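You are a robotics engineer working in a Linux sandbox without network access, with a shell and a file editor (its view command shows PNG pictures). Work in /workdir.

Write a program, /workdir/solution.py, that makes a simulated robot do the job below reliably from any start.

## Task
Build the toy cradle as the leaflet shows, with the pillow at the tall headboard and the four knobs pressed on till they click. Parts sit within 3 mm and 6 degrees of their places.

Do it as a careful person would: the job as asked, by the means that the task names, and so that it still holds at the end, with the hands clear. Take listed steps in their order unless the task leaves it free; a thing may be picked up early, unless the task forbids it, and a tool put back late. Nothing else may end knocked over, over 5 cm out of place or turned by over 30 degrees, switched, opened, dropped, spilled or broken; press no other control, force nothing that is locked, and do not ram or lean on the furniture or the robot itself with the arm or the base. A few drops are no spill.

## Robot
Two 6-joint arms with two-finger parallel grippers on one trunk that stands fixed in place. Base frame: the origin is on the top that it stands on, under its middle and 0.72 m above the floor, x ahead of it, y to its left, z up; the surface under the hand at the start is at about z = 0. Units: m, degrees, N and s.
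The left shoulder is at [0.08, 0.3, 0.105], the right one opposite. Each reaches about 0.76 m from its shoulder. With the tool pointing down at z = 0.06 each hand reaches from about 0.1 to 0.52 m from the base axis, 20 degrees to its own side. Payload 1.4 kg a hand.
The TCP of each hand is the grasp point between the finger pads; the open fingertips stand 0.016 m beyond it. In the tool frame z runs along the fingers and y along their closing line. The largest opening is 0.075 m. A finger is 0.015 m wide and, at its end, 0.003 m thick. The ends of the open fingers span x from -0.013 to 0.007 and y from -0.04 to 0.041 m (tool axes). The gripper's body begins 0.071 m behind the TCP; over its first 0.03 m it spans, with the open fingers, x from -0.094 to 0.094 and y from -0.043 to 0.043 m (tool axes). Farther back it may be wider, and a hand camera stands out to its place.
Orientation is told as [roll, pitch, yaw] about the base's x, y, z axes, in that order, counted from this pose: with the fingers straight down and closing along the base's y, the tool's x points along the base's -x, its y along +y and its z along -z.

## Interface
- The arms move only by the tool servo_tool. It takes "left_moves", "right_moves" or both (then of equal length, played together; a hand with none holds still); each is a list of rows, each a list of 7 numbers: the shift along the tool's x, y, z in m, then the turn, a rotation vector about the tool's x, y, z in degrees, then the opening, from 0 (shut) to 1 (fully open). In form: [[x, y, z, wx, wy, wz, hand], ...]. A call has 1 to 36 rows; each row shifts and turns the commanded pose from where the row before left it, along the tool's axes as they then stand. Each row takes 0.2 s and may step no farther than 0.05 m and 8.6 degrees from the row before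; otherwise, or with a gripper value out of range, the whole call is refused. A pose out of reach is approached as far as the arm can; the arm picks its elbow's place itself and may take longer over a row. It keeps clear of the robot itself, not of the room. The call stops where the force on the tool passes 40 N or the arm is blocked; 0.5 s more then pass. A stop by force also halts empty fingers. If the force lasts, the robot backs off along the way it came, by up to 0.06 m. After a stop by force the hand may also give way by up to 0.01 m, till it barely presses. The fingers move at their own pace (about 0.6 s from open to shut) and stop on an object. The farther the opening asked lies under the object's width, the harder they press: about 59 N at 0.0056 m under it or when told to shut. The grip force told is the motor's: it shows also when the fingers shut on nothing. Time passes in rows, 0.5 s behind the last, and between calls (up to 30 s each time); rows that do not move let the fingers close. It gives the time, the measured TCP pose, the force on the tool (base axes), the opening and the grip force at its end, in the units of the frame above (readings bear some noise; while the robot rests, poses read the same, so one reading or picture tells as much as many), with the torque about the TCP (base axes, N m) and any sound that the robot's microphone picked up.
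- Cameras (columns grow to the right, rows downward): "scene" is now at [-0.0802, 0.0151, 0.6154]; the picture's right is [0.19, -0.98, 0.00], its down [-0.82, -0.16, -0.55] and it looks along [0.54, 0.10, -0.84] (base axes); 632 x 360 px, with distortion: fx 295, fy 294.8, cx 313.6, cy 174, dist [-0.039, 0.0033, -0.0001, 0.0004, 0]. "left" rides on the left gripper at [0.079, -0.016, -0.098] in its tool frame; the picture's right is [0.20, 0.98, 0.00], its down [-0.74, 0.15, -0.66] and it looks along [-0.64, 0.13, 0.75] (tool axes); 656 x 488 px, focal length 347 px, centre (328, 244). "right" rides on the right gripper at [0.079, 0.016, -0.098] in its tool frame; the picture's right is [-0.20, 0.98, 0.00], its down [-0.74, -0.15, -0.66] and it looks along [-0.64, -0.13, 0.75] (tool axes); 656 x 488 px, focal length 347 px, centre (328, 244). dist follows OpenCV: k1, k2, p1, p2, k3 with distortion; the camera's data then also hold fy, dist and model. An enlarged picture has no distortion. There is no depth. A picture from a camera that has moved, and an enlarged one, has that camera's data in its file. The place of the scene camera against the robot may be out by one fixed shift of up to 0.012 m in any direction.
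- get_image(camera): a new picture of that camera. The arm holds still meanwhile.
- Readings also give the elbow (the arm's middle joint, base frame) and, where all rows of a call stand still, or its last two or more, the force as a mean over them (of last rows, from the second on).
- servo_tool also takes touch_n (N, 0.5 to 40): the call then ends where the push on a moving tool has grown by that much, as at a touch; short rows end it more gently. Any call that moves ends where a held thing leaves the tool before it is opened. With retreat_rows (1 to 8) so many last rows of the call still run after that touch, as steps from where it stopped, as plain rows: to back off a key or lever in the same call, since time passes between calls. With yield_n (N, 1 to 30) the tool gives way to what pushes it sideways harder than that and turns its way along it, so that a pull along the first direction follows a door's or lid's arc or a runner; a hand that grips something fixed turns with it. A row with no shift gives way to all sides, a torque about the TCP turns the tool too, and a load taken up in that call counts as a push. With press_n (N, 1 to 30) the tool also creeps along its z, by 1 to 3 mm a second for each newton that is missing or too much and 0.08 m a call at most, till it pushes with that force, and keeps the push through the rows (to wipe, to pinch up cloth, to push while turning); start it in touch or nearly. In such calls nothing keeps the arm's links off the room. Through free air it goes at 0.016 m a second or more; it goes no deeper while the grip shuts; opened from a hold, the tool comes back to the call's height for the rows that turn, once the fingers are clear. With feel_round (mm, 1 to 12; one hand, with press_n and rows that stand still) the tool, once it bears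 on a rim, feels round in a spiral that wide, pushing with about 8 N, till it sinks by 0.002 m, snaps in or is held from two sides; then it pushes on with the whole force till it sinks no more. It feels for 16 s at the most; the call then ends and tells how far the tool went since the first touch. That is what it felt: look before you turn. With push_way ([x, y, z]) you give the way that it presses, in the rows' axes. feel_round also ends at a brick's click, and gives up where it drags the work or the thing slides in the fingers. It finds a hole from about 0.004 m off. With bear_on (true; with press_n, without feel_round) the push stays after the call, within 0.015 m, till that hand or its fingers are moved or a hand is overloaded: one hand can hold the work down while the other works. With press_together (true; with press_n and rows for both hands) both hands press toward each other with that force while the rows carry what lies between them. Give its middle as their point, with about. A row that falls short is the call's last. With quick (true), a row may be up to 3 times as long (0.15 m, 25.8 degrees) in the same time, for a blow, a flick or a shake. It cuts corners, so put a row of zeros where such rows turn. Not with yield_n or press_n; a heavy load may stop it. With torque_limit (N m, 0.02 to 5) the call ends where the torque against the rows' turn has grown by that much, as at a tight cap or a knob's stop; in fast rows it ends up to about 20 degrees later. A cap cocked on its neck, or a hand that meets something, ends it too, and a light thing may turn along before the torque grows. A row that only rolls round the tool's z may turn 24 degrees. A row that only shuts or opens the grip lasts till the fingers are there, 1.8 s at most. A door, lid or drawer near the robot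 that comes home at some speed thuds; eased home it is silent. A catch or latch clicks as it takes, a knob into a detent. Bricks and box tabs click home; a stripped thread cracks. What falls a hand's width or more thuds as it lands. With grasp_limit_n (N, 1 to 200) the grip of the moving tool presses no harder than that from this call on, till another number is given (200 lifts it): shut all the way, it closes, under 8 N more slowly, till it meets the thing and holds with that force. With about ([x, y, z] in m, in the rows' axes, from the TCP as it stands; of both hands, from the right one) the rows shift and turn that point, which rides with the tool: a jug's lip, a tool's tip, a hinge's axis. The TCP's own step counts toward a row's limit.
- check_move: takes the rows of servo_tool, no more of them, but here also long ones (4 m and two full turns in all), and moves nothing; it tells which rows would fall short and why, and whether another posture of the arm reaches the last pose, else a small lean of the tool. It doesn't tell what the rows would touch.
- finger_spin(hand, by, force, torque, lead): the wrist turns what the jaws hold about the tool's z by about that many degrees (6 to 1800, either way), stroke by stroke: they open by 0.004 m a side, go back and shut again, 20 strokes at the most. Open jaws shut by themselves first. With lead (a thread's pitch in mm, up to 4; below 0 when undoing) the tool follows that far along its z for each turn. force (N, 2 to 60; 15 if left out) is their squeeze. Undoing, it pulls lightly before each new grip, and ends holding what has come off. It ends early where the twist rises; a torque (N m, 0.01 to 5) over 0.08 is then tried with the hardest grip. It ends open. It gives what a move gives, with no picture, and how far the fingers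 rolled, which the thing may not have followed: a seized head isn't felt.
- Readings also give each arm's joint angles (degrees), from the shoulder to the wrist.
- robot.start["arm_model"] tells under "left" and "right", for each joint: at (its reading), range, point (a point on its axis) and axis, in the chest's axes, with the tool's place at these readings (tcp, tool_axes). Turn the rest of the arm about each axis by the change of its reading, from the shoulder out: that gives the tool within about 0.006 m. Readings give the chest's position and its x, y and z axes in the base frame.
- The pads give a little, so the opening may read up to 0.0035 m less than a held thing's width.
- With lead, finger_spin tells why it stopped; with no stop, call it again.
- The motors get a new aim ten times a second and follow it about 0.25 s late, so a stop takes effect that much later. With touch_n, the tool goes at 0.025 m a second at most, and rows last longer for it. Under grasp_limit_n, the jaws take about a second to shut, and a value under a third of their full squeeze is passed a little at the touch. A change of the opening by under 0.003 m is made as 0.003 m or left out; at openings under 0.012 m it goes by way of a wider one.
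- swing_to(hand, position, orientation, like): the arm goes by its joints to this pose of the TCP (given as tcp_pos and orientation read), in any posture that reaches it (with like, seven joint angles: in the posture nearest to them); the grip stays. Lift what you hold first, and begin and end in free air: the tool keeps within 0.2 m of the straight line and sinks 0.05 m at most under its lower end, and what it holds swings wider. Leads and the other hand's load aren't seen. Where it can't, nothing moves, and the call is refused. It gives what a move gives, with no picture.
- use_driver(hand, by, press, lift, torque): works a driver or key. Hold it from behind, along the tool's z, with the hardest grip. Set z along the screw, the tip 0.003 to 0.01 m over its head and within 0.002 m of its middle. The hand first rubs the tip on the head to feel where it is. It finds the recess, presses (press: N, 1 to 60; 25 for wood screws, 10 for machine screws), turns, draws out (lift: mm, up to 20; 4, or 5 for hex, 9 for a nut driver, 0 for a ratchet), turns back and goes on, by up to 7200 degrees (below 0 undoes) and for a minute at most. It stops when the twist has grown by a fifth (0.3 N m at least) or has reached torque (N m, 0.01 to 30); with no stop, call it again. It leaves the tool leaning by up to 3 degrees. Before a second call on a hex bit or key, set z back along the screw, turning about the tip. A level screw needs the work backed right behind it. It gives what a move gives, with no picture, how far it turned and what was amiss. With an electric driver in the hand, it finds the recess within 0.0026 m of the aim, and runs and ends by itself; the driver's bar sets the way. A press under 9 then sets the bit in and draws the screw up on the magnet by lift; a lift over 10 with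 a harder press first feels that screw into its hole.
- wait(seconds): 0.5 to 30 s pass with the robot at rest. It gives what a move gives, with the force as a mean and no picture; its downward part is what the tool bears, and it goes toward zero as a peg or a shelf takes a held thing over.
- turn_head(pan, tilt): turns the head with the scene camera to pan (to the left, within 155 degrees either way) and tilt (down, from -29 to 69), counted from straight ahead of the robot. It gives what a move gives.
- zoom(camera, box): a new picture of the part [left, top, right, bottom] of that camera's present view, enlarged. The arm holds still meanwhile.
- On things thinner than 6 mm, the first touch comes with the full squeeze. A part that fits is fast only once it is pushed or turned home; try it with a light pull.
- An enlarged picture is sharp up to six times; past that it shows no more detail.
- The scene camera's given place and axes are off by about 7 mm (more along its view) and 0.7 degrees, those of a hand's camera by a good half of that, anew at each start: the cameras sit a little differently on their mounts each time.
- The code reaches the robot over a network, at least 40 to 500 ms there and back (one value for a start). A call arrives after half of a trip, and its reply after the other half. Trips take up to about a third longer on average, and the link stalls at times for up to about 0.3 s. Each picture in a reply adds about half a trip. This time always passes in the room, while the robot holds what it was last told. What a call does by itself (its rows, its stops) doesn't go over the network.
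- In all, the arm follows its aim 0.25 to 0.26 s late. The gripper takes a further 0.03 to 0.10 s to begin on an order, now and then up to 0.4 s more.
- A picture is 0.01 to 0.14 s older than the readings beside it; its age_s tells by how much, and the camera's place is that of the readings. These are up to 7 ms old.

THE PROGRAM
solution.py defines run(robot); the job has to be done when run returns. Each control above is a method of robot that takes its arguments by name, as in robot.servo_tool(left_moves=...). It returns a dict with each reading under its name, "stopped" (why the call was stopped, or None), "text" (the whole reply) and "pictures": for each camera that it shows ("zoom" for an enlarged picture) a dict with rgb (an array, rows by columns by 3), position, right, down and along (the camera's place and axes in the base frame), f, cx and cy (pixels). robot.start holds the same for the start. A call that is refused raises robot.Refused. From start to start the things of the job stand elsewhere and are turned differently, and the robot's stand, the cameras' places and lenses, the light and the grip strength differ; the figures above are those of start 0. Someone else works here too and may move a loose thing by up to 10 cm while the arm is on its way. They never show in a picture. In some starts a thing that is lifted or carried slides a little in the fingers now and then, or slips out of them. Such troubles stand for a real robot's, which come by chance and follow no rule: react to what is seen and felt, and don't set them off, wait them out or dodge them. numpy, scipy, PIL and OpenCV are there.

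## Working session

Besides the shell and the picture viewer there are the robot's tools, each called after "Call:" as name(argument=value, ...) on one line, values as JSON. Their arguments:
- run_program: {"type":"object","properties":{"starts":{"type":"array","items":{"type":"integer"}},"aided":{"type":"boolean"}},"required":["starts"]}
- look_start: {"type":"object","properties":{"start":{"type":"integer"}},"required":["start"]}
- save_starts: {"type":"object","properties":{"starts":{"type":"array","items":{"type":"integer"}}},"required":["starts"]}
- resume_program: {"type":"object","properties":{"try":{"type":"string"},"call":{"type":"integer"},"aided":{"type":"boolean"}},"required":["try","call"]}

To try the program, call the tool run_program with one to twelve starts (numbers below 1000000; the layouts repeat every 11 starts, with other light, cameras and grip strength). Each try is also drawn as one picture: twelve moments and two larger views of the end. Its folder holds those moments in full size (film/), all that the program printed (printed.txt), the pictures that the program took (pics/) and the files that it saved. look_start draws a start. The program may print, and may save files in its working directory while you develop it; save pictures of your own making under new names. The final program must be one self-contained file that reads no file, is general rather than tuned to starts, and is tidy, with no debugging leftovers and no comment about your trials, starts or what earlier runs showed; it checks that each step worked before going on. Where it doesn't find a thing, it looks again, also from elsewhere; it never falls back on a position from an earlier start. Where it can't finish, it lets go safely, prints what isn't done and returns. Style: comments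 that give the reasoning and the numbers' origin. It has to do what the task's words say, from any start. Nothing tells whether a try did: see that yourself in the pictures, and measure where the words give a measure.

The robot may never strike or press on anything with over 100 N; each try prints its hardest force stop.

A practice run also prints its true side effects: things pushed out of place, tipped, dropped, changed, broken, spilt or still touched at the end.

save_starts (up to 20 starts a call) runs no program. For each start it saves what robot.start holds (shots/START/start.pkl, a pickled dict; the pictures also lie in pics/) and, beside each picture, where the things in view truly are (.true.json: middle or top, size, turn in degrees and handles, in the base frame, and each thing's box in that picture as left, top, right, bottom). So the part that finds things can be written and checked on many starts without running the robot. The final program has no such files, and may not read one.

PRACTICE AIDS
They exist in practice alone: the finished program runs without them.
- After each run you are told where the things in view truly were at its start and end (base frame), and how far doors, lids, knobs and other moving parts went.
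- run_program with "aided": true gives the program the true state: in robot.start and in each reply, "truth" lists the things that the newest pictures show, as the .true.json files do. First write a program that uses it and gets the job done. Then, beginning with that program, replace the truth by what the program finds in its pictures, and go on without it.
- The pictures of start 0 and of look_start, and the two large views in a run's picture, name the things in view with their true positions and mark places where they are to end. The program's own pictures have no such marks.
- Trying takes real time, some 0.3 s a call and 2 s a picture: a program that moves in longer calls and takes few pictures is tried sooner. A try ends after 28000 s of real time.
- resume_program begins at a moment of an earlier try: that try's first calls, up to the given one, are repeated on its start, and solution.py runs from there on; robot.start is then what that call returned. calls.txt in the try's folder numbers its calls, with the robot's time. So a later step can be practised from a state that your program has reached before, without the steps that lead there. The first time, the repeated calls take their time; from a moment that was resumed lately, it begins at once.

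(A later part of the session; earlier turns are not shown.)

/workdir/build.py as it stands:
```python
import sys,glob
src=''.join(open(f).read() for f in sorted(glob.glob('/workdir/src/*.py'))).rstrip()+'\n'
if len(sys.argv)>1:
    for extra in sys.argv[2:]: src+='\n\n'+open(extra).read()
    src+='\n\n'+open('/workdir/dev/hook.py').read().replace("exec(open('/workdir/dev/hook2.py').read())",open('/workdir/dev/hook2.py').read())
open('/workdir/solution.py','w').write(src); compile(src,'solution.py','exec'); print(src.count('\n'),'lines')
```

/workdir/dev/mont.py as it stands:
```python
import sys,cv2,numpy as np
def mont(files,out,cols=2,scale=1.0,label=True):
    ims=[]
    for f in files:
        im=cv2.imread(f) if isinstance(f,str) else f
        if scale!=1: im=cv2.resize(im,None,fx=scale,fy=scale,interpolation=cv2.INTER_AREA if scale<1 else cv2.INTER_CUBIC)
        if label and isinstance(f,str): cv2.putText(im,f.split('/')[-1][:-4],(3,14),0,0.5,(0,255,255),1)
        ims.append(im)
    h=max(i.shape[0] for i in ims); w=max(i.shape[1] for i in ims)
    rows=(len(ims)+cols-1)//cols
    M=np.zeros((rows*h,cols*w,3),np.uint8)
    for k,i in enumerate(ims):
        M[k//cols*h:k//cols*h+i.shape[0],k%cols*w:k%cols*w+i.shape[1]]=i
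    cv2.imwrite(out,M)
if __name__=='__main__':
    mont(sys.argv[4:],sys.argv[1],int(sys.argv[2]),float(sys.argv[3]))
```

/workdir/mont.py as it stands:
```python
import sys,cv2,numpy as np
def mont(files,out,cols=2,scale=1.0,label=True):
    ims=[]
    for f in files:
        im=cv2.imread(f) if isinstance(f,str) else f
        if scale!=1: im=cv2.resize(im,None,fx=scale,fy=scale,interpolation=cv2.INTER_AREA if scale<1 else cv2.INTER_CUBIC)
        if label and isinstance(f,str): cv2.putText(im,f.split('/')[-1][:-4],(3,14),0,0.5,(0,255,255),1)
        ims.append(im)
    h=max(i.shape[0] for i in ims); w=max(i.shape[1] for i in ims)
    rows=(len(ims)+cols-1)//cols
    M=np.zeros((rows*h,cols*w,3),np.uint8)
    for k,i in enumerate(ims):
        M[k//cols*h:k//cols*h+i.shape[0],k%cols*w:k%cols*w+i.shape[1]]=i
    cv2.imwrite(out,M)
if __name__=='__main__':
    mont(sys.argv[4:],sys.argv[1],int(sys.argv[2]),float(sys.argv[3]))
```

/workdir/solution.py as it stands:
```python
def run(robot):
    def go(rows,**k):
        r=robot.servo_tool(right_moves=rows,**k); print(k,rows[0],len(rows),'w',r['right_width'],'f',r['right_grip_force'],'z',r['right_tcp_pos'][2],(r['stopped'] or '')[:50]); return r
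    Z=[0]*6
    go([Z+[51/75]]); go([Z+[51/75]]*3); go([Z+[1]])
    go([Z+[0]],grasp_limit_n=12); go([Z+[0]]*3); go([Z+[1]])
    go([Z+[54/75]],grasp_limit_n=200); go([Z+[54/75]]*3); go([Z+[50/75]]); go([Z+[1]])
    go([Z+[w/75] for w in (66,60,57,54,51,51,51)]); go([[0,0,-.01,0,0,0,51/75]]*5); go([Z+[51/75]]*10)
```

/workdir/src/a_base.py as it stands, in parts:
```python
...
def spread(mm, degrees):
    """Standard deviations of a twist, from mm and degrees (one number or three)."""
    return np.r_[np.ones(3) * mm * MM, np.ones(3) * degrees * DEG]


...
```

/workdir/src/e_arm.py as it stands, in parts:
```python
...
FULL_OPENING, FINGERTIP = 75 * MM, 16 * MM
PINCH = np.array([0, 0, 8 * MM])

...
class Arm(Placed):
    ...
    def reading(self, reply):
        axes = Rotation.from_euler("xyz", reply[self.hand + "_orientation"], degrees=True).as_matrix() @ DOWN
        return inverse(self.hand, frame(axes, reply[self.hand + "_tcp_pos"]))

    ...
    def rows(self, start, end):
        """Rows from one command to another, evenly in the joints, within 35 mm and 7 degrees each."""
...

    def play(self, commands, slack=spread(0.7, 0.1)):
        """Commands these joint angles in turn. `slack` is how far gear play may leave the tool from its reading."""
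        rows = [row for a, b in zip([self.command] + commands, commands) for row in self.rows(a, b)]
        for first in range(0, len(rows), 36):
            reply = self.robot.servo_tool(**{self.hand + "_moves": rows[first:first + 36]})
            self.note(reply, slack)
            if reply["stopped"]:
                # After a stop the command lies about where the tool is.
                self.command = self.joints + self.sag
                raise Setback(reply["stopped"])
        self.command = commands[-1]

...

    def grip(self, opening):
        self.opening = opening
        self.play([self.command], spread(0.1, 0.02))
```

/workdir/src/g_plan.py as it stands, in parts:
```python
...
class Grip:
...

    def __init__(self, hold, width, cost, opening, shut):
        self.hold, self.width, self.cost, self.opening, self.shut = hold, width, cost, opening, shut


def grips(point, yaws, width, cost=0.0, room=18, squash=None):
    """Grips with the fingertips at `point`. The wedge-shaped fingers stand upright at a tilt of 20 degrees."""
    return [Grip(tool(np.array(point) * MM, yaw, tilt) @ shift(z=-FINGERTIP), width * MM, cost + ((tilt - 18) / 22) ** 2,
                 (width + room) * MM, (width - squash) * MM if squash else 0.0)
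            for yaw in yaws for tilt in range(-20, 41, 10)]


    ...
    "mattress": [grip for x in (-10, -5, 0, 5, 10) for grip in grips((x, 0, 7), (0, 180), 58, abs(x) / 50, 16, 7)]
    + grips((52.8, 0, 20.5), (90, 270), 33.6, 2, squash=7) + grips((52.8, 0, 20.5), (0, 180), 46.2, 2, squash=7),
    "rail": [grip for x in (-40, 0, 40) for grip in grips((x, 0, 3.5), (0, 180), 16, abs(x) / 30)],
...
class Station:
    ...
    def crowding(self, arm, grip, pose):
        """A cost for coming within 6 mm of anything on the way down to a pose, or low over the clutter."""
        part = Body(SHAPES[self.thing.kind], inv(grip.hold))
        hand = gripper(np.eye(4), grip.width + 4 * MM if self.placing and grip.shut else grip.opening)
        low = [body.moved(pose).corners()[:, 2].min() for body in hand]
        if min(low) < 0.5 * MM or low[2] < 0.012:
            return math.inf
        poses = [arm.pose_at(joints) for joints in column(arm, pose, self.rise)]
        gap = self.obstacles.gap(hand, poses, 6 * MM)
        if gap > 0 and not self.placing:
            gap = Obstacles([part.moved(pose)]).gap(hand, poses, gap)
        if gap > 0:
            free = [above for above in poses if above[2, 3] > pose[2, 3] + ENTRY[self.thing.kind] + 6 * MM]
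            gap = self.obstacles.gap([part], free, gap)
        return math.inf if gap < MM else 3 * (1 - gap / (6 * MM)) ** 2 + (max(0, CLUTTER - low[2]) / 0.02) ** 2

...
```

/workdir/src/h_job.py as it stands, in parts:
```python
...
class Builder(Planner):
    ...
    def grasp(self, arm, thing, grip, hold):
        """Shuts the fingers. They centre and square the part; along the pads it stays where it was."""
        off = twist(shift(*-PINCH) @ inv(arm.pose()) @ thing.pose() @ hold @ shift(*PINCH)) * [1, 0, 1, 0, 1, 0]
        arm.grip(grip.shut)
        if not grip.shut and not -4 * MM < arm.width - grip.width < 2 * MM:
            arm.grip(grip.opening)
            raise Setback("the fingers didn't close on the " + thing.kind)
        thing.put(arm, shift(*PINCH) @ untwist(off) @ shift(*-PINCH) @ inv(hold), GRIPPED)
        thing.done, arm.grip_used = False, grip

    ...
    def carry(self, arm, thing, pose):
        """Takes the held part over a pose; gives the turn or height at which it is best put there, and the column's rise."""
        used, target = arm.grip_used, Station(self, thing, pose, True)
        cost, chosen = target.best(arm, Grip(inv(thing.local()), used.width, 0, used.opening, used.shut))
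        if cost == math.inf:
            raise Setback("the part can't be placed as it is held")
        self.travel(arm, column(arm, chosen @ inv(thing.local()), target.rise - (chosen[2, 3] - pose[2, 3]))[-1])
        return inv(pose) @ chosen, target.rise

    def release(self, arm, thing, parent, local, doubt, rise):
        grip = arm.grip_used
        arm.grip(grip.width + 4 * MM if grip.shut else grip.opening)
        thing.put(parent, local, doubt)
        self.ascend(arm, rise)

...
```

Call:
resume_program(try="014_start0", call=267, aided=true)

```text
start 0: the program ran to its end; ended at 498 s after 13 calls; force stops 0; side effects: cradle mattress is still touched; picture: runs/015_start0/film.png
truly, at the start (base frame, m): cradle floor middle [0.342, 0.091, 0.018], turned -1.0 degrees; headboard middle [0.299, 0.378, 0.054], turned -103.0 degrees; footboard middle [0.288, 0.33, 0.053], turned -103.0 degrees; spindle middle [0.248, 0.287, 0.048], turned -103.0 degrees; spindle middle [0.306, 0.274, 0.048], turned -103.0 degrees; spindle middle [0.238, 0.243, 0.048], turned -103.0 degrees; spindle middle [0.296, 0.229, 0.048], turned -103.0 degrees; cradle mattress middle [0.378, -0.371, 0.013], turned -5.0 degrees; cradle rail middle [0.163, 0.007, 0.005], turned 52.0 degrees; cradle rail middle [0.197, -0.204, 0.005], turned 67.0 degrees; cradle knob middle [0.367, -0.189, 0.012], turned 168.0 degrees; cradle knob middle [0.314, -0.223, 0.012], turned -59.0 degrees; cradle knob middle [0.427, -0.188, 0.012], turned 143.0 degrees; cradle knob middle [0.322, -0.271, 0.012], turned -168.0 degrees; peg holder middle [0.283, 0.309, 0.008], turned -103.0 degrees; soother middle [0.438, 0.44, 0.015], turned -90.0 degrees
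truly, at the end (base frame, m): cradle floor middle [0.342, 0.091, 0.018], turned -1.0 degrees; headboard middle [0.425, 0.089, 0.074], turned 179.0 degrees; footboard middle [0.258, 0.093, 0.073], turned 179.0 degrees; spindle middle [0.371, 0.135, 0.068], turned -121.0 degrees; spindle middle [0.314, 0.137, 0.068], turned -136.0 degrees; spindle middle [0.369, 0.045, 0.068], turned -106.0 degrees; spindle middle [0.313, 0.047, 0.068], turned -136.0 degrees; cradle mattress middle [0.364, -0.369, 0.051], turned -5.0 degrees; cradle rail middle [0.163, 0.007, 0.005], turned 52.0 degrees; cradle rail middle [0.197, -0.204, 0.005], turned 67.0 degrees; cradle knob middle [0.367, -0.189, 0.012], turned 168.0 degrees; cradle knob middle [0.314, -0.223, 0.012], turned -59.0 degrees; cradle knob middle [0.427, -0.188, 0.012], turned 143.0 degrees; cradle knob middle [0.322, -0.271, 0.012], turned -168.0 degrees; right doll leg middle [0.27, 0.505, 0.016], turned -90.0 degrees; left doll leg middle [0.346, 0.505, 0.016], turned -90.0 degrees
{} [0, 0, 0, 0, 0, 0, 0.68] 1 w 0.0505 f 0.1 z 0.0206 stopped in row 1 (right hand): the held thing left
{} [0, 0, 0, 0, 0, 0, 0.68] 3 w 0.0508 f 2.5 z 0.0207 
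{} [0, 0, 0, 0, 0, 0, 1] 1 w 0.0749 f 0.1 z 0.0208 
{'grasp_limit_n': 12} [0, 0, 0, 0, 0, 0, 0] 1 w 0.0436 f 4.2 z 0.0209 
{} [0, 0, 0, 0, 0, 0, 0] 3 w 0.0373 f 9.4 z 0.021 
{} [0, 0, 0, 0, 0, 0, 1] 1 w 0.0749 f 0.0 z 0.021 
{'grasp_limit_n': 200} [0, 0, 0, 0, 0, 0, 0.72] 1 w 0.0545 f 0.9 z 0.0215 
{} [0, 0, 0, 0, 0, 0, 0.72] 3 w 0.0538 f 0.0 z 0.0216 stopped in row 1 (right hand): the held thing left
{} [0, 0, 0, 0, 0, 0, 0.6666666666666666] 1 w 0.0485 f 3.1 z 0.0216 stopped in row 1 (right hand): the held thing left
{} [0, 0, 0, 0, 0, 0, 1] 1 w 0.0746 f 0.0 z 0.0216 
{} [0, 0, 0, 0, 0, 0, 0.88] 7 w 0.0492 f 1.5 z 0.0217 stopped in row 6 (right hand): the held thing left
{} [0, 0, -0.01, 0, 0, 0, 0.68] 5 w 0.0498 f 2.3 z 0.0606 
{} [0, 0, 0, 0, 0, 0, 0.68] 10 w 0.0498 f 2.5 z 0.0612
```

```bash
cd /workdir; python3 - <<'E'
def sub(f,a,b):
    s=open(f).read(); assert s.count(a)>=1,(f,a,s.count(a)); open(f,'w').write(s.replace(a,b))
sub('src/e_arm.py','def play(self, commands, slack=spread(0.7, 0.1)):','def play(self, commands, slack=spread(0.7, 0.1), **options):')
sub('src/e_arm.py','rows[first:first + 36]})','rows[first:first + 36]}, **options)')
sub('src/e_arm.py','''                # After a stop the command lies about where the tool is.
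                self.command = self.joints + self.sag
''','''                # A stop sets the command to the reading.
                self.command = self.joints
''')
sub('src/e_arm.py','''    def grip(self, opening):
        self.opening = opening
        self.play([self.command], spread(0.1, 0.02))
''','''    def open(self, opening):
        self.opening = opening
        self.play([self.command], spread(0.1, 0.02))

    def shut(self, force):
        """A gentle grip closes slowly, so it gets more rows."""
        self.opening = 0.0
        self.play([self.command] * (1 if force == FIRM else 12), spread(0.1, 0.02), grasp_limit_n=force)
''')
sub('src/e_arm.py','PINCH = np','FIRM, GENTLE = 200, 8\nPINCH = np')
g='src/g_plan.py'
sub(g,'opening, shut):','opening, force):'); sub(g,'self.opening, self.shut = hold, width, cost, opening, shut','''self.opening, self.force = hold, width, cost, opening, force
        self.parting = opening if force == FIRM else width + 4 * MM''')
sub(g,'squash=None','force=FIRM'); sub(g,'(width - squash) * MM if squash else 0.0','force')
sub(g,'16, 7)]','16, GENTLE)]'); sub(g,'squash=7','force=GENTLE')
sub(g,'grip.width + 4 * MM if self.placing and grip.shut else grip.opening','grip.parting if self.placing else grip.opening')
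h='src/h_job.py'
sub(h,'arm.grip(grip.shut)','arm.shut(grip.force)'); sub(h,'if not grip.shut and not','if grip.force == FIRM and not')
sub(h,'arm.grip(grip.opening)','arm.open(grip.opening)'); sub(h,'used.shut','used.force')
sub(h,'''        grip = arm.grip_used
        arm.grip(grip.width + 4 * MM if grip.shut else grip.opening)''','''        arm.open(arm.grip_used.parting)''')
E
ls runs/014_start0/state; echo "014_start0 254" > dev/resume.txt; python3 build.py dev
```

```text
101.pkl
139.pkl
18.pkl
180.pkl
220.pkl
254.pkl
63.pkl
1648 lines
```

Call:
resume_program(try="014_start0", call=254, aided=true)

```text
start 0: the program ran to its end; ended at 885 s after 222 calls; force stops 0; side effects: cradle knob2 is still touched; picture: runs/016_start0/film.png
truly, at the start (base frame, m): cradle floor middle [0.342, 0.091, 0.018], turned -1.0 degrees; headboard middle [0.299, 0.378, 0.054], turned -103.0 degrees; footboard middle [0.288, 0.33, 0.053], turned -103.0 degrees; spindle middle [0.248, 0.287, 0.048], turned -103.0 degrees; spindle middle [0.306, 0.274, 0.048], turned -103.0 degrees; spindle middle [0.238, 0.243, 0.048], turned -103.0 degrees; spindle middle [0.296, 0.229, 0.048], turned -103.0 degrees; cradle mattress middle [0.378, -0.371, 0.013], turned -5.0 degrees; cradle rail middle [0.163, 0.007, 0.005], turned 52.0 degrees; cradle rail middle [0.197, -0.204, 0.005], turned 67.0 degrees; cradle knob middle [0.367, -0.189, 0.012], turned 168.0 degrees; cradle knob middle [0.314, -0.223, 0.012], turned -59.0 degrees; cradle knob middle [0.427, -0.188, 0.012], turned 143.0 degrees; cradle knob middle [0.322, -0.271, 0.012], turned -168.0 degrees; peg holder middle [0.283, 0.309, 0.008], turned -103.0 degrees; soother middle [0.438,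 0.44, 0.015], turned -90.0 degrees
truly, at the end (base frame, m): cradle floor middle [0.342, 0.088, 0.022], turned -2.0 degrees; headboard middle [0.425, 0.079, 0.077], turned 178.0 degrees; footboard middle [0.257, 0.085, 0.076], turned 178.0 degrees; spindle middle [0.371, 0.126, 0.076], turned -122.0 degrees; spindle middle [0.315, 0.128, 0.076], turned -137.0 degrees; spindle middle [0.368, 0.037, 0.066], turned -107.0 degrees; spindle middle [0.312, 0.039, 0.066], turned -137.0 degrees; cradle mattress middle [0.335, 0.084, 0.052], turned 178.0 degrees; cradle rail middle [0.343, 0.122, 0.115], turned 178.0 degrees; cradle rail middle [0.339, 0.033, 0.105], turned 178.0 degrees; cradle knob middle [0.367, -0.189, 0.012], turned 168.0 degrees; cradle knob middle [0.314, -0.223, 0.012], turned -59.0 degrees; cradle knob middle [0.255, 0.035, 0.122], turned -173.0 degrees; cradle knob middle [0.322, -0.271, 0.012], turned -168.0 degrees; peg holder middle [0.284, 0.309, 0.008], turned -102.0 degrees; leaflet middle [0.603, 0.099, 0.133], turned -95.0 degrees
CRASH Setback('no click')
```

```bash
cd /workdir; ./lg 016 | grep -v 'settle err\|^ *File\|^    [a-z~^]\|\^\^' | sed 's/floor (.*| TRUE/TRUE/' | W=170 cut -c1-170
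```

```text
 256 stopover 2.848973746043547
 256 PICK mattress right cost 0.2 tilt 10 at [-5.  0.  7.] (393.2 -368.4 -0.0 yaw 175.7 lean 0.0)
 264   home_in left 6.5 miss [-0.49  0.59 -0.45  0.58] sag [ 0.01 -0.03 -0.09 -0.05 -0.06 -0.01]
 267   lower 6.5 went 6.8 F [-0.3 -0.4  0.7]
 268   grasp w 40.9 off [-0.59 -0.   -0.01 -0.    0.03  0.  ]
 271       see -> False mattress
 271 SETDOWN mattress (157.0 -123.0 0.0 yaw -120.0 lean 0.0)
 276       see -> False mattress
 279       see -> False mattress
 282       see -> False mattress
 282   home_in left 10.7 miss [ 1.17 -0.21  1.86 -0.58] sag [ 0.21  0.01 -0.03 -0.12 -0.23  0.27]
 286   lower 12.7 went 7.4 F [-1.7 -2.2 11.1]
 290 PICK mattress left cost 2.5 tilt 20 at [0. 0. 7.] (153.9 -115.9 0.0 yaw -117.3 lean 0.0)
 303   home_in left 8.6 miss [-0.49 -0.56 -0.53 -0.62] sag [ 0.09 -0.48  0.2   0.08 -0.08  0.09]
 307   lower 8.6 went 7.8 F [-1.2  1.   0. ]
 308   grasp w 39.9 off [ 0.92  0.    0.32  0.    0.02 -0.  ]
 311       see -> False mattress
 311 FIT mattress [ 0.  0. 36.]
 314       see -> False mattress
 314       see -> False mattress
 317       see -> False mattress
 317       see -> False mattress
 321       see -> False mattress
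 321       see -> False mattress
 324       see -> False mattress
 324       see -> False mattress
 327       see -> False mattress
 327       see -> False mattress
 327   home_in left 8.2 miss [-0.62  0.24 -0.62  0.11] sag [-0.1  -0.32 -0.15  0.13  0.05 -0.07]
 331   lower 8.2 went 8.0 F [-0.9  0.7  0.2]
 335 SITS False mattress [-3.97  0.64 -4.95  0.44 -2.16 -0.32] TRUE [0.335, 0.091, 0.049] yaw 179.0 tilt 0 z
 335 PICK rail left cost 1.5 tilt 20 at [0.  0.  3.5] (199.8 -203.3 0.1 yaw 67.5 lean 0.0)
 345   home_in left 5.6 miss [0.76 0.45 0.76 0.46] sag [ 0.05 -0.97  1.03 -0.49 -0.22  0.02]
 348   lower 5.6 went 6.8 F [-1.7  3.8  0.1]
 349   grasp w 14.9 off [-1.12 -0.   -0.93 -0.   -0.28  0.  ]
 352 FIT rail [  0. -45. 102.]
 355       see -> None rail
 359       see -> None rail
 362       see -> None rail
 365       see -> None rail
 368       see -> None rail
 371       see -> None rail
 371   home_in left 5.6 miss [ 0.08 -0.08  0.08 -0.07] sag [-0.12 -0.28 -0.16  0.16 -0.11 -0.12]
 374   lower 10.6 went 12.5 F [-1.1  1.3 -1.3]
 378   sink h -0.6 off [-0.37 -0.43  0.78 -0.23  0.16 -0.08] F [ 1.  -0.1  0.2]
 383 SITS True rail [-0.39 -0.22 -0.5  -2.28  0.1   0.08] TRUE [0.34, 0.046, 0.107] yaw 179.0 tilt 0 z [0.10
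 383 PICK rail left cost 3.9 tilt -0 at [-40.    0.    3.5] (165.6 7.3 -0.0 yaw 52.2 lean 0.0)
 391   home_in left 7.9 miss [ 0.38 -0.7   0.43 -0.63] sag [ 0.02 -0.32  0.16  0.16  0.08 -0.14]
 395   lower 7.9 went 7.6 F [-1.2  0.8  1.1]
 396   grasp w 15.2 off [ 0.11  0.    0.11  0.    0.09 -0.  ]
 399 FIT rail [  0.  45. 102.]
 418   home_in left 5.4 miss [-0.77  0.26 -0.77  0.19] sag [-0.24 -0.25 -0.36  0.31  0.01 -0.4 ]
 421   lower 10.4 went 12.6 F [-1.4  1.4 -0.3]
 425   sink h -0.4 off [ 0.5  -0.22  0.42  0.   -0.07  0.05] F [ 0.4 -0.4  0.7]
 430 SITS True rail [ 0.13  0.05 -0.31  0.06  0.03 -0.01] TRUE [0.342, 0.136, 0.107] yaw 179.0 tilt 0 z [0.1
 431 PICK knob right cost 0.0 tilt 20 at [0.  0.  9.5] (429.7 -187.4 -0.0 yaw 0.2 lean 0.0)
 439   home_in left 7.5 miss [ 0.1  -0.13 -0.04 -0.17] sag [ 0.24 -0.02 -0.13 -0.05 -0.05  0.3 ]
 443   lower 7.5 went 6.6 F [-1.3 -0.8  0.6]
 444   grasp w 18.2 off [ 0.27  0.    0.68 -0.    0.1  -0.  ]
 447 FIT knob [-84. -45. 112.]
 450       see -> None knob
 454       see -> None knob
 457       see -> None knob
 460       see -> None knob
 460   home_in left 8.2 miss [-0.02  0.17] sag [ 0.36 -0.01 -0.28 -0.08  0.13  0.28]
 463   lower 13.2 went 13.3 F [-0.9 -1.6 -0.9]
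 465   sink h 1.7 off [-1.74  0.02 -1.13 -0.01 -0.34 -0.14] F [0.6 1.1 2.6]
 465     press [ 0  0 -6] pinch [258.61  47.76 131.85] F [0.6 1.1 2.6]
 466     press [ 0  0 -9] pinch [258.52  47.32 131.15] F [-0.3 -0.3  3.5]
 467     press [  0   0 -12] pinch [258.43  47.11 130.75] F [0.6 0.  6.7]
 468     press [  0   0 -15] pinch [257.73  46.99 130.36] F [ 0.1 -0.2  9.7]
 469     press [  0   0 -18] pinch [257.24  46.65 129.86] F [ 0.4  1.5 14.3]
 470     press [  0   0 -21] pinch [256.69  44.14 128.96] F [ 0.  -0.7 16. ]
 471    >> servo_tool None ['heard: snap']
 471     press [  0   0 -24] pinch [256.02  41.33 127.39] F [-0.1 -1.9 19.3]
 472     press [  0   0 -27] pinch [256.13  39.78 126.1 ] F [-1.  -0.8 22.2]
 473     press [  0   0 -30] pinch [253.46  32.78 122.34] F [-0.4 -2.6 23.1]
 474     press [  0   0 -33] pinch [254.85  32.5  119.55] F [ 0.  -2.9 24.9]
 475     press [  0   0 -36] pinch [254.98  32.26 119.14] F [-1.2 -2.9 27.1]
 476 !! fit_in Setback no click 
 476 CRASH Traceback (most recent call last):
<run_path>.Setback: no click

 476 END clock 884.6 cpu 28
```

```bash
cd /workdir; grep -E '#.*sees mattress' runs/016_start0/log.txt | cut -c1-150 | sed -n '4,32p'; f() { printf 'runs/016_start0/fits/%03d.jpg ' "$@"; }; python3 mont.py tmp/l.png 3 0.8 $(f 4 5 7 9 10 13)
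```

```text
 271       #4 right sees mattress n=288 sup 0.23 fill 0.72 sur 1.8 [-0.09  0.05  1.33 -0.16  0.29  0.12]
 271       #5 right sees mattress n=273 sup 0.26 fill 0.75 sur 2.7 +5 [-7.64 -0.27 -9.88 -1.52  7.54  0.36]
 271       #6 scene sees mattress n=190 sup 0.29 fill 0.61 sur 1.9 [-1.14  1.98 -0.05  0.14  0.24  0.4 ]
 271       #7 scene sees mattress n=172 sup 0.52 fill 0.68 sur 3.4 +5 [1.   4.21 6.44 0.72 3.23 0.41]
 276       #8 right sees mattress n=288 sup 0.30 fill 0.72 sur 4.5 [-1.95  1.17 -2.26 -1.09  0.6   0.39]
 276       #9 right sees mattress n=268 sup 0.35 fill 0.76 sur 4.1 +5 [ -8.38   0.53 -17.64  -1.53   6.07  -0.13]
 276       #10 scene sees mattress n=195 sup 0.30 fill 0.69 sur 3.5 [ 6.95 -0.19 -0.72  0.32 -1.95 -0.32]
 276       #11 scene sees mattress n=98 sup 0.93 fill 0.88 sur 7.9 +5 [ 7.36 12.06  1.59  7.91 -5.06 -0.76]
 279       #12 right sees mattress n=296 sup 0.17 fill 0.70 sur 3.4 [-4.75  0.15 -3.17 -1.15 -0.89 -0.69]
 279       #13 right sees mattress n=271 sup 0.37 fill 0.79 sur 5.4 +5 [-14.49  -1.02 -19.05  -4.52   4.66  -0.6 ]
 279       #14 scene sees mattress n=216 sup 0.62 fill 0.75 sur 8.0 [ 1.93  4.67 -7.82  1.51 -3.6   0.87]
 279       #15 scene sees mattress n=237 sup 0.63 fill 0.74 sur 3.7 +5 [ 2.23  4.27 -6.17  2.55 -5.69  0.31]
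 282       #16 right sees mattress n=302 sup 0.14 fill 0.67 sur 2.7 [-3.42  0.32  2.3  -0.91  0.83 -0.25]
 282       #17 right sees mattress n=273 sup 0.36 fill 0.77 sur 5.5 +5 [-17.89  -0.98 -13.02  -3.77   9.12  -1.1 ]
 282       #18 scene sees mattress n=216 sup 0.65 fill 0.77 sur 4.5 [ 0.23  1.92 -1.14  0.33 -0.37  0.54]
 282       #19 scene sees mattress n=217 sup 0.65 fill 0.78 sur 2.1 +5 [ 0.4   1.9  -0.9   0.77 -1.2   0.33]
 289       #20 right sees mattress n=173 sup 0.89 fill 0.95 sur 3.4 [-7.57 -7.44  1.04  0.03  0.5   2.94]
 293       #21 left sees mattress n=156 sup 0.86 fill 0.96 sur 3.4 [ 4.92 -6.08  0.73 -0.17 -0.21  0.14]
 296       #22 left sees mattress n=198 sup 0.83 fill 0.95 sur 2.6 [ 2.55 -0.84  1.14  0.17  0.16 -0.06]
 299       #23 left sees mattress n=221 sup 0.69 fill 0.88 sur 1.7 [ 0.82 -1.02  0.73 -0.06  0.   -0.12]
 299       #24 left sees mattress n=224 sup 0.70 fill 0.90 sur 1.5 +3 [ 2.94 -0.95  0.14  0.    0.24 -0.13]
 301       #25 left sees mattress n=229 sup 0.63 fill 0.87 sur 2.8 [ 0.6   0.72 -0.17  0.02  0.19  0.08]
 301       #26 left sees mattress n=230 sup 0.67 fill 0.87 sur 1.9 +3 [ 1.07  0.77 -0.35 -0.    0.21  0.13]
 303       #27 left sees mattress n=214 sup 0.71 fill 0.89 sur 1.4 [-0.26 -0.35 -0.21 -0.   -0.02 -0.03]
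 303       #28 left sees mattress n=220 sup 0.70 fill 0.90 sur 1.7 +3 [ 1.43 -0.36 -0.41 -0.02  0.14 -0.04]
 311       #29 left sees mattress n=185 sup 0.14 fill 0.71 sur 2.2 [0.47 0.05 1.04 0.12 1.09 0.1 ]
 311       #30 left sees mattress n=181 sup 0.18 fill 0.82 sur 3.3 +5 [ 11.38  -0.52 -11.39  -0.62  -8.11  -0.71]
 311       #31 scene sees mattress n=166 sup 0.66 fill 0.71 sur 3.5 [-2.41  4.32 -0.43  0.22  0.07 -0.23]
 311       #32 scene sees mattress n=164 sup 0.80 fill 0.71 sur 7.5 +5 [-2.16  5.51  0.76  7.55 -1.52 -0.91]
```

View /workdir/tmp/l.png

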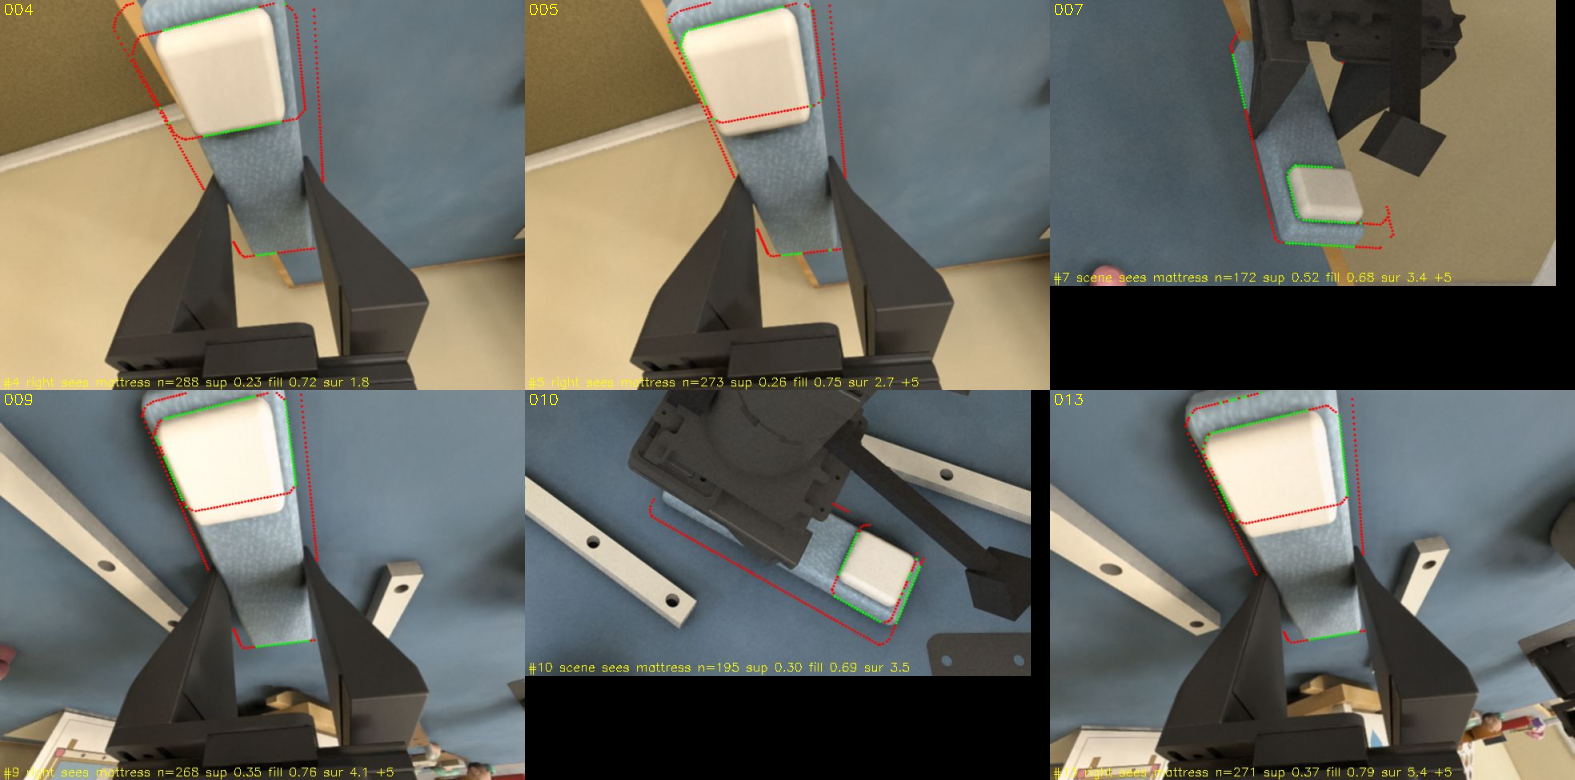

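```bash
cd /workdir && ls -la . src dev && wc -l src/*.py
```

```text
.:
total 132
drwxr-xr-x  9 agent agent  4096 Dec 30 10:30 .
drwxr-xr-x 22 root  root   4096 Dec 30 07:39 ..
-rw-r--r--  1 agent agent   442 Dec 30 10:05 build.py
drwxr-xr-x  3 agent agent  4096 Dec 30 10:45 dev
-rwxr-xr-x  1 agent agent   127 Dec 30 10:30 lg
-rw-r--r--  1 agent agent   777 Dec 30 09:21 mont.py
drwxr-xr-x  2 agent agent  4096 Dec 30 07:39 pics
drwxr-xr-x 28 agent agent  4096 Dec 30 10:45 runs
drwxr-xr-x 13 agent agent  4096 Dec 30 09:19 shots
-rw-r--r--  1 agent agent 80050 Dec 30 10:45 solution.py
drwxr-xr-x  2 agent agent  4096 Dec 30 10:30 src
drwxr-xr-x  3 agent agent  4096 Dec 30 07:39 start0
drwxr-xr-x  2 agent agent  4096 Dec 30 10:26 tmp

dev:
total 124
drwxr-xr-x 3 agent agent 4096 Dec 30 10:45 .
drwxr-xr-x 9 agent agent 4096 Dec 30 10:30 ..
drwxr-xr-x 2 agent agent 4096 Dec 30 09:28 __pycache__
-rw-r--r-- 1 agent agent 1206 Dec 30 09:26 an1.py
-rw-r--r-- 1 agent agent 2213 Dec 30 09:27 an2.py
-rw-r--r-- 1 agent agent 1663 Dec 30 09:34 an3.py
-rw-r--r-- 1 agent agent  589 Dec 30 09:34 an4.py
-rw-r--r-- 1 agent agent 1193 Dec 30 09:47 an5.py
-rw-r--r-- 1 agent agent  553 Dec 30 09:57 an6.py
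-rw-r--r-- 1 agent agent 1504 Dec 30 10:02 an7.py
-rw-r--r-- 1 agent agent 1818 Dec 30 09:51 dv.py
-rw-r--r-- 1 agent agent 3014 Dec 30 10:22 hook.py
-rw-r--r-- 1 agent agent 2577 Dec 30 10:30 hook2.py
-rw-r--r-- 1 agent agent 4167 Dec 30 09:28 kin.py
-rw-r--r-- 1 agent agent  777 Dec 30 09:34 mont.py
-rw-r--r-- 1 agent agent 1636 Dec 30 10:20 off.py
-rw-r--r-- 1 agent agent  722 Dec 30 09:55 plot.py
-rw-r--r-- 1 agent agent 2688 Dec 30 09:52 refine.py
-rw-r--r-- 1 agent agent   15 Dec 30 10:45 resume.txt
-rw-r--r-- 1 agent agent  584 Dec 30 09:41 t1.py
-rw-r--r-- 1 agent agent  410 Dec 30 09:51 t2.py
-rw-r--r-- 1 agent agent 1884 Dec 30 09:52 t3.py
-rw-r--r-- 1 agent agent 2188 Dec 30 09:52 t4.py
-rw-r--r-- 1 agent agent 2986 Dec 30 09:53 t5.py
-rw-r--r-- 1 agent agent  593 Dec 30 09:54 t6.py
-rw-r--r-- 1 agent agent  939 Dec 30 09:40 t_col.py
-rw-r--r-- 1 agent agent 1634 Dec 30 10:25 t_plan.py
-rw-r--r-- 1 agent agent  872 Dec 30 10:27 t_rel.py
-rw-r--r-- 1 agent agent  816 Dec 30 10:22 t_seek.py
-rw-r--r-- 1 agent agent 1027 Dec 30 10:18 x_survey.py

src:
total 100
drwxr-xr-x 2 agent agent  4096 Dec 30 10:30 .
drwxr-xr-x 9 agent agent  4096 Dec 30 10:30 ..
-rw-r--r-- 1 agent agent  4507 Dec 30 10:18 a_base.py
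-rw-r--r-- 1 agent agent  9617 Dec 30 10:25 b_shapes.py
-rw-r--r-- 1 agent agent 13142 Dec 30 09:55 c_sight.py
-rw-r--r-- 1 agent agent  5804 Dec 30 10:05 d_belief.py
-rw-r--r-- 1 agent agent  7555 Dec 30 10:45 e_arm.py
-rw-r--r-- 1 agent agent  9635 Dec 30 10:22 f_world.py
-rw-r--r-- 1 agent agent 10642 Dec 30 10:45 g_plan.py
-rw-r--r-- 1 agent agent 13597 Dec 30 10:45 h_job.py
  146 src/a_base.py
  193 src/b_shapes.py
  247 src/c_sight.py
  134 src/d_belief.py
  150 src/e_arm.py
  176 src/f_world.py
  194 src/g_plan.py
  313 src/h_job.py
 1553 total
```

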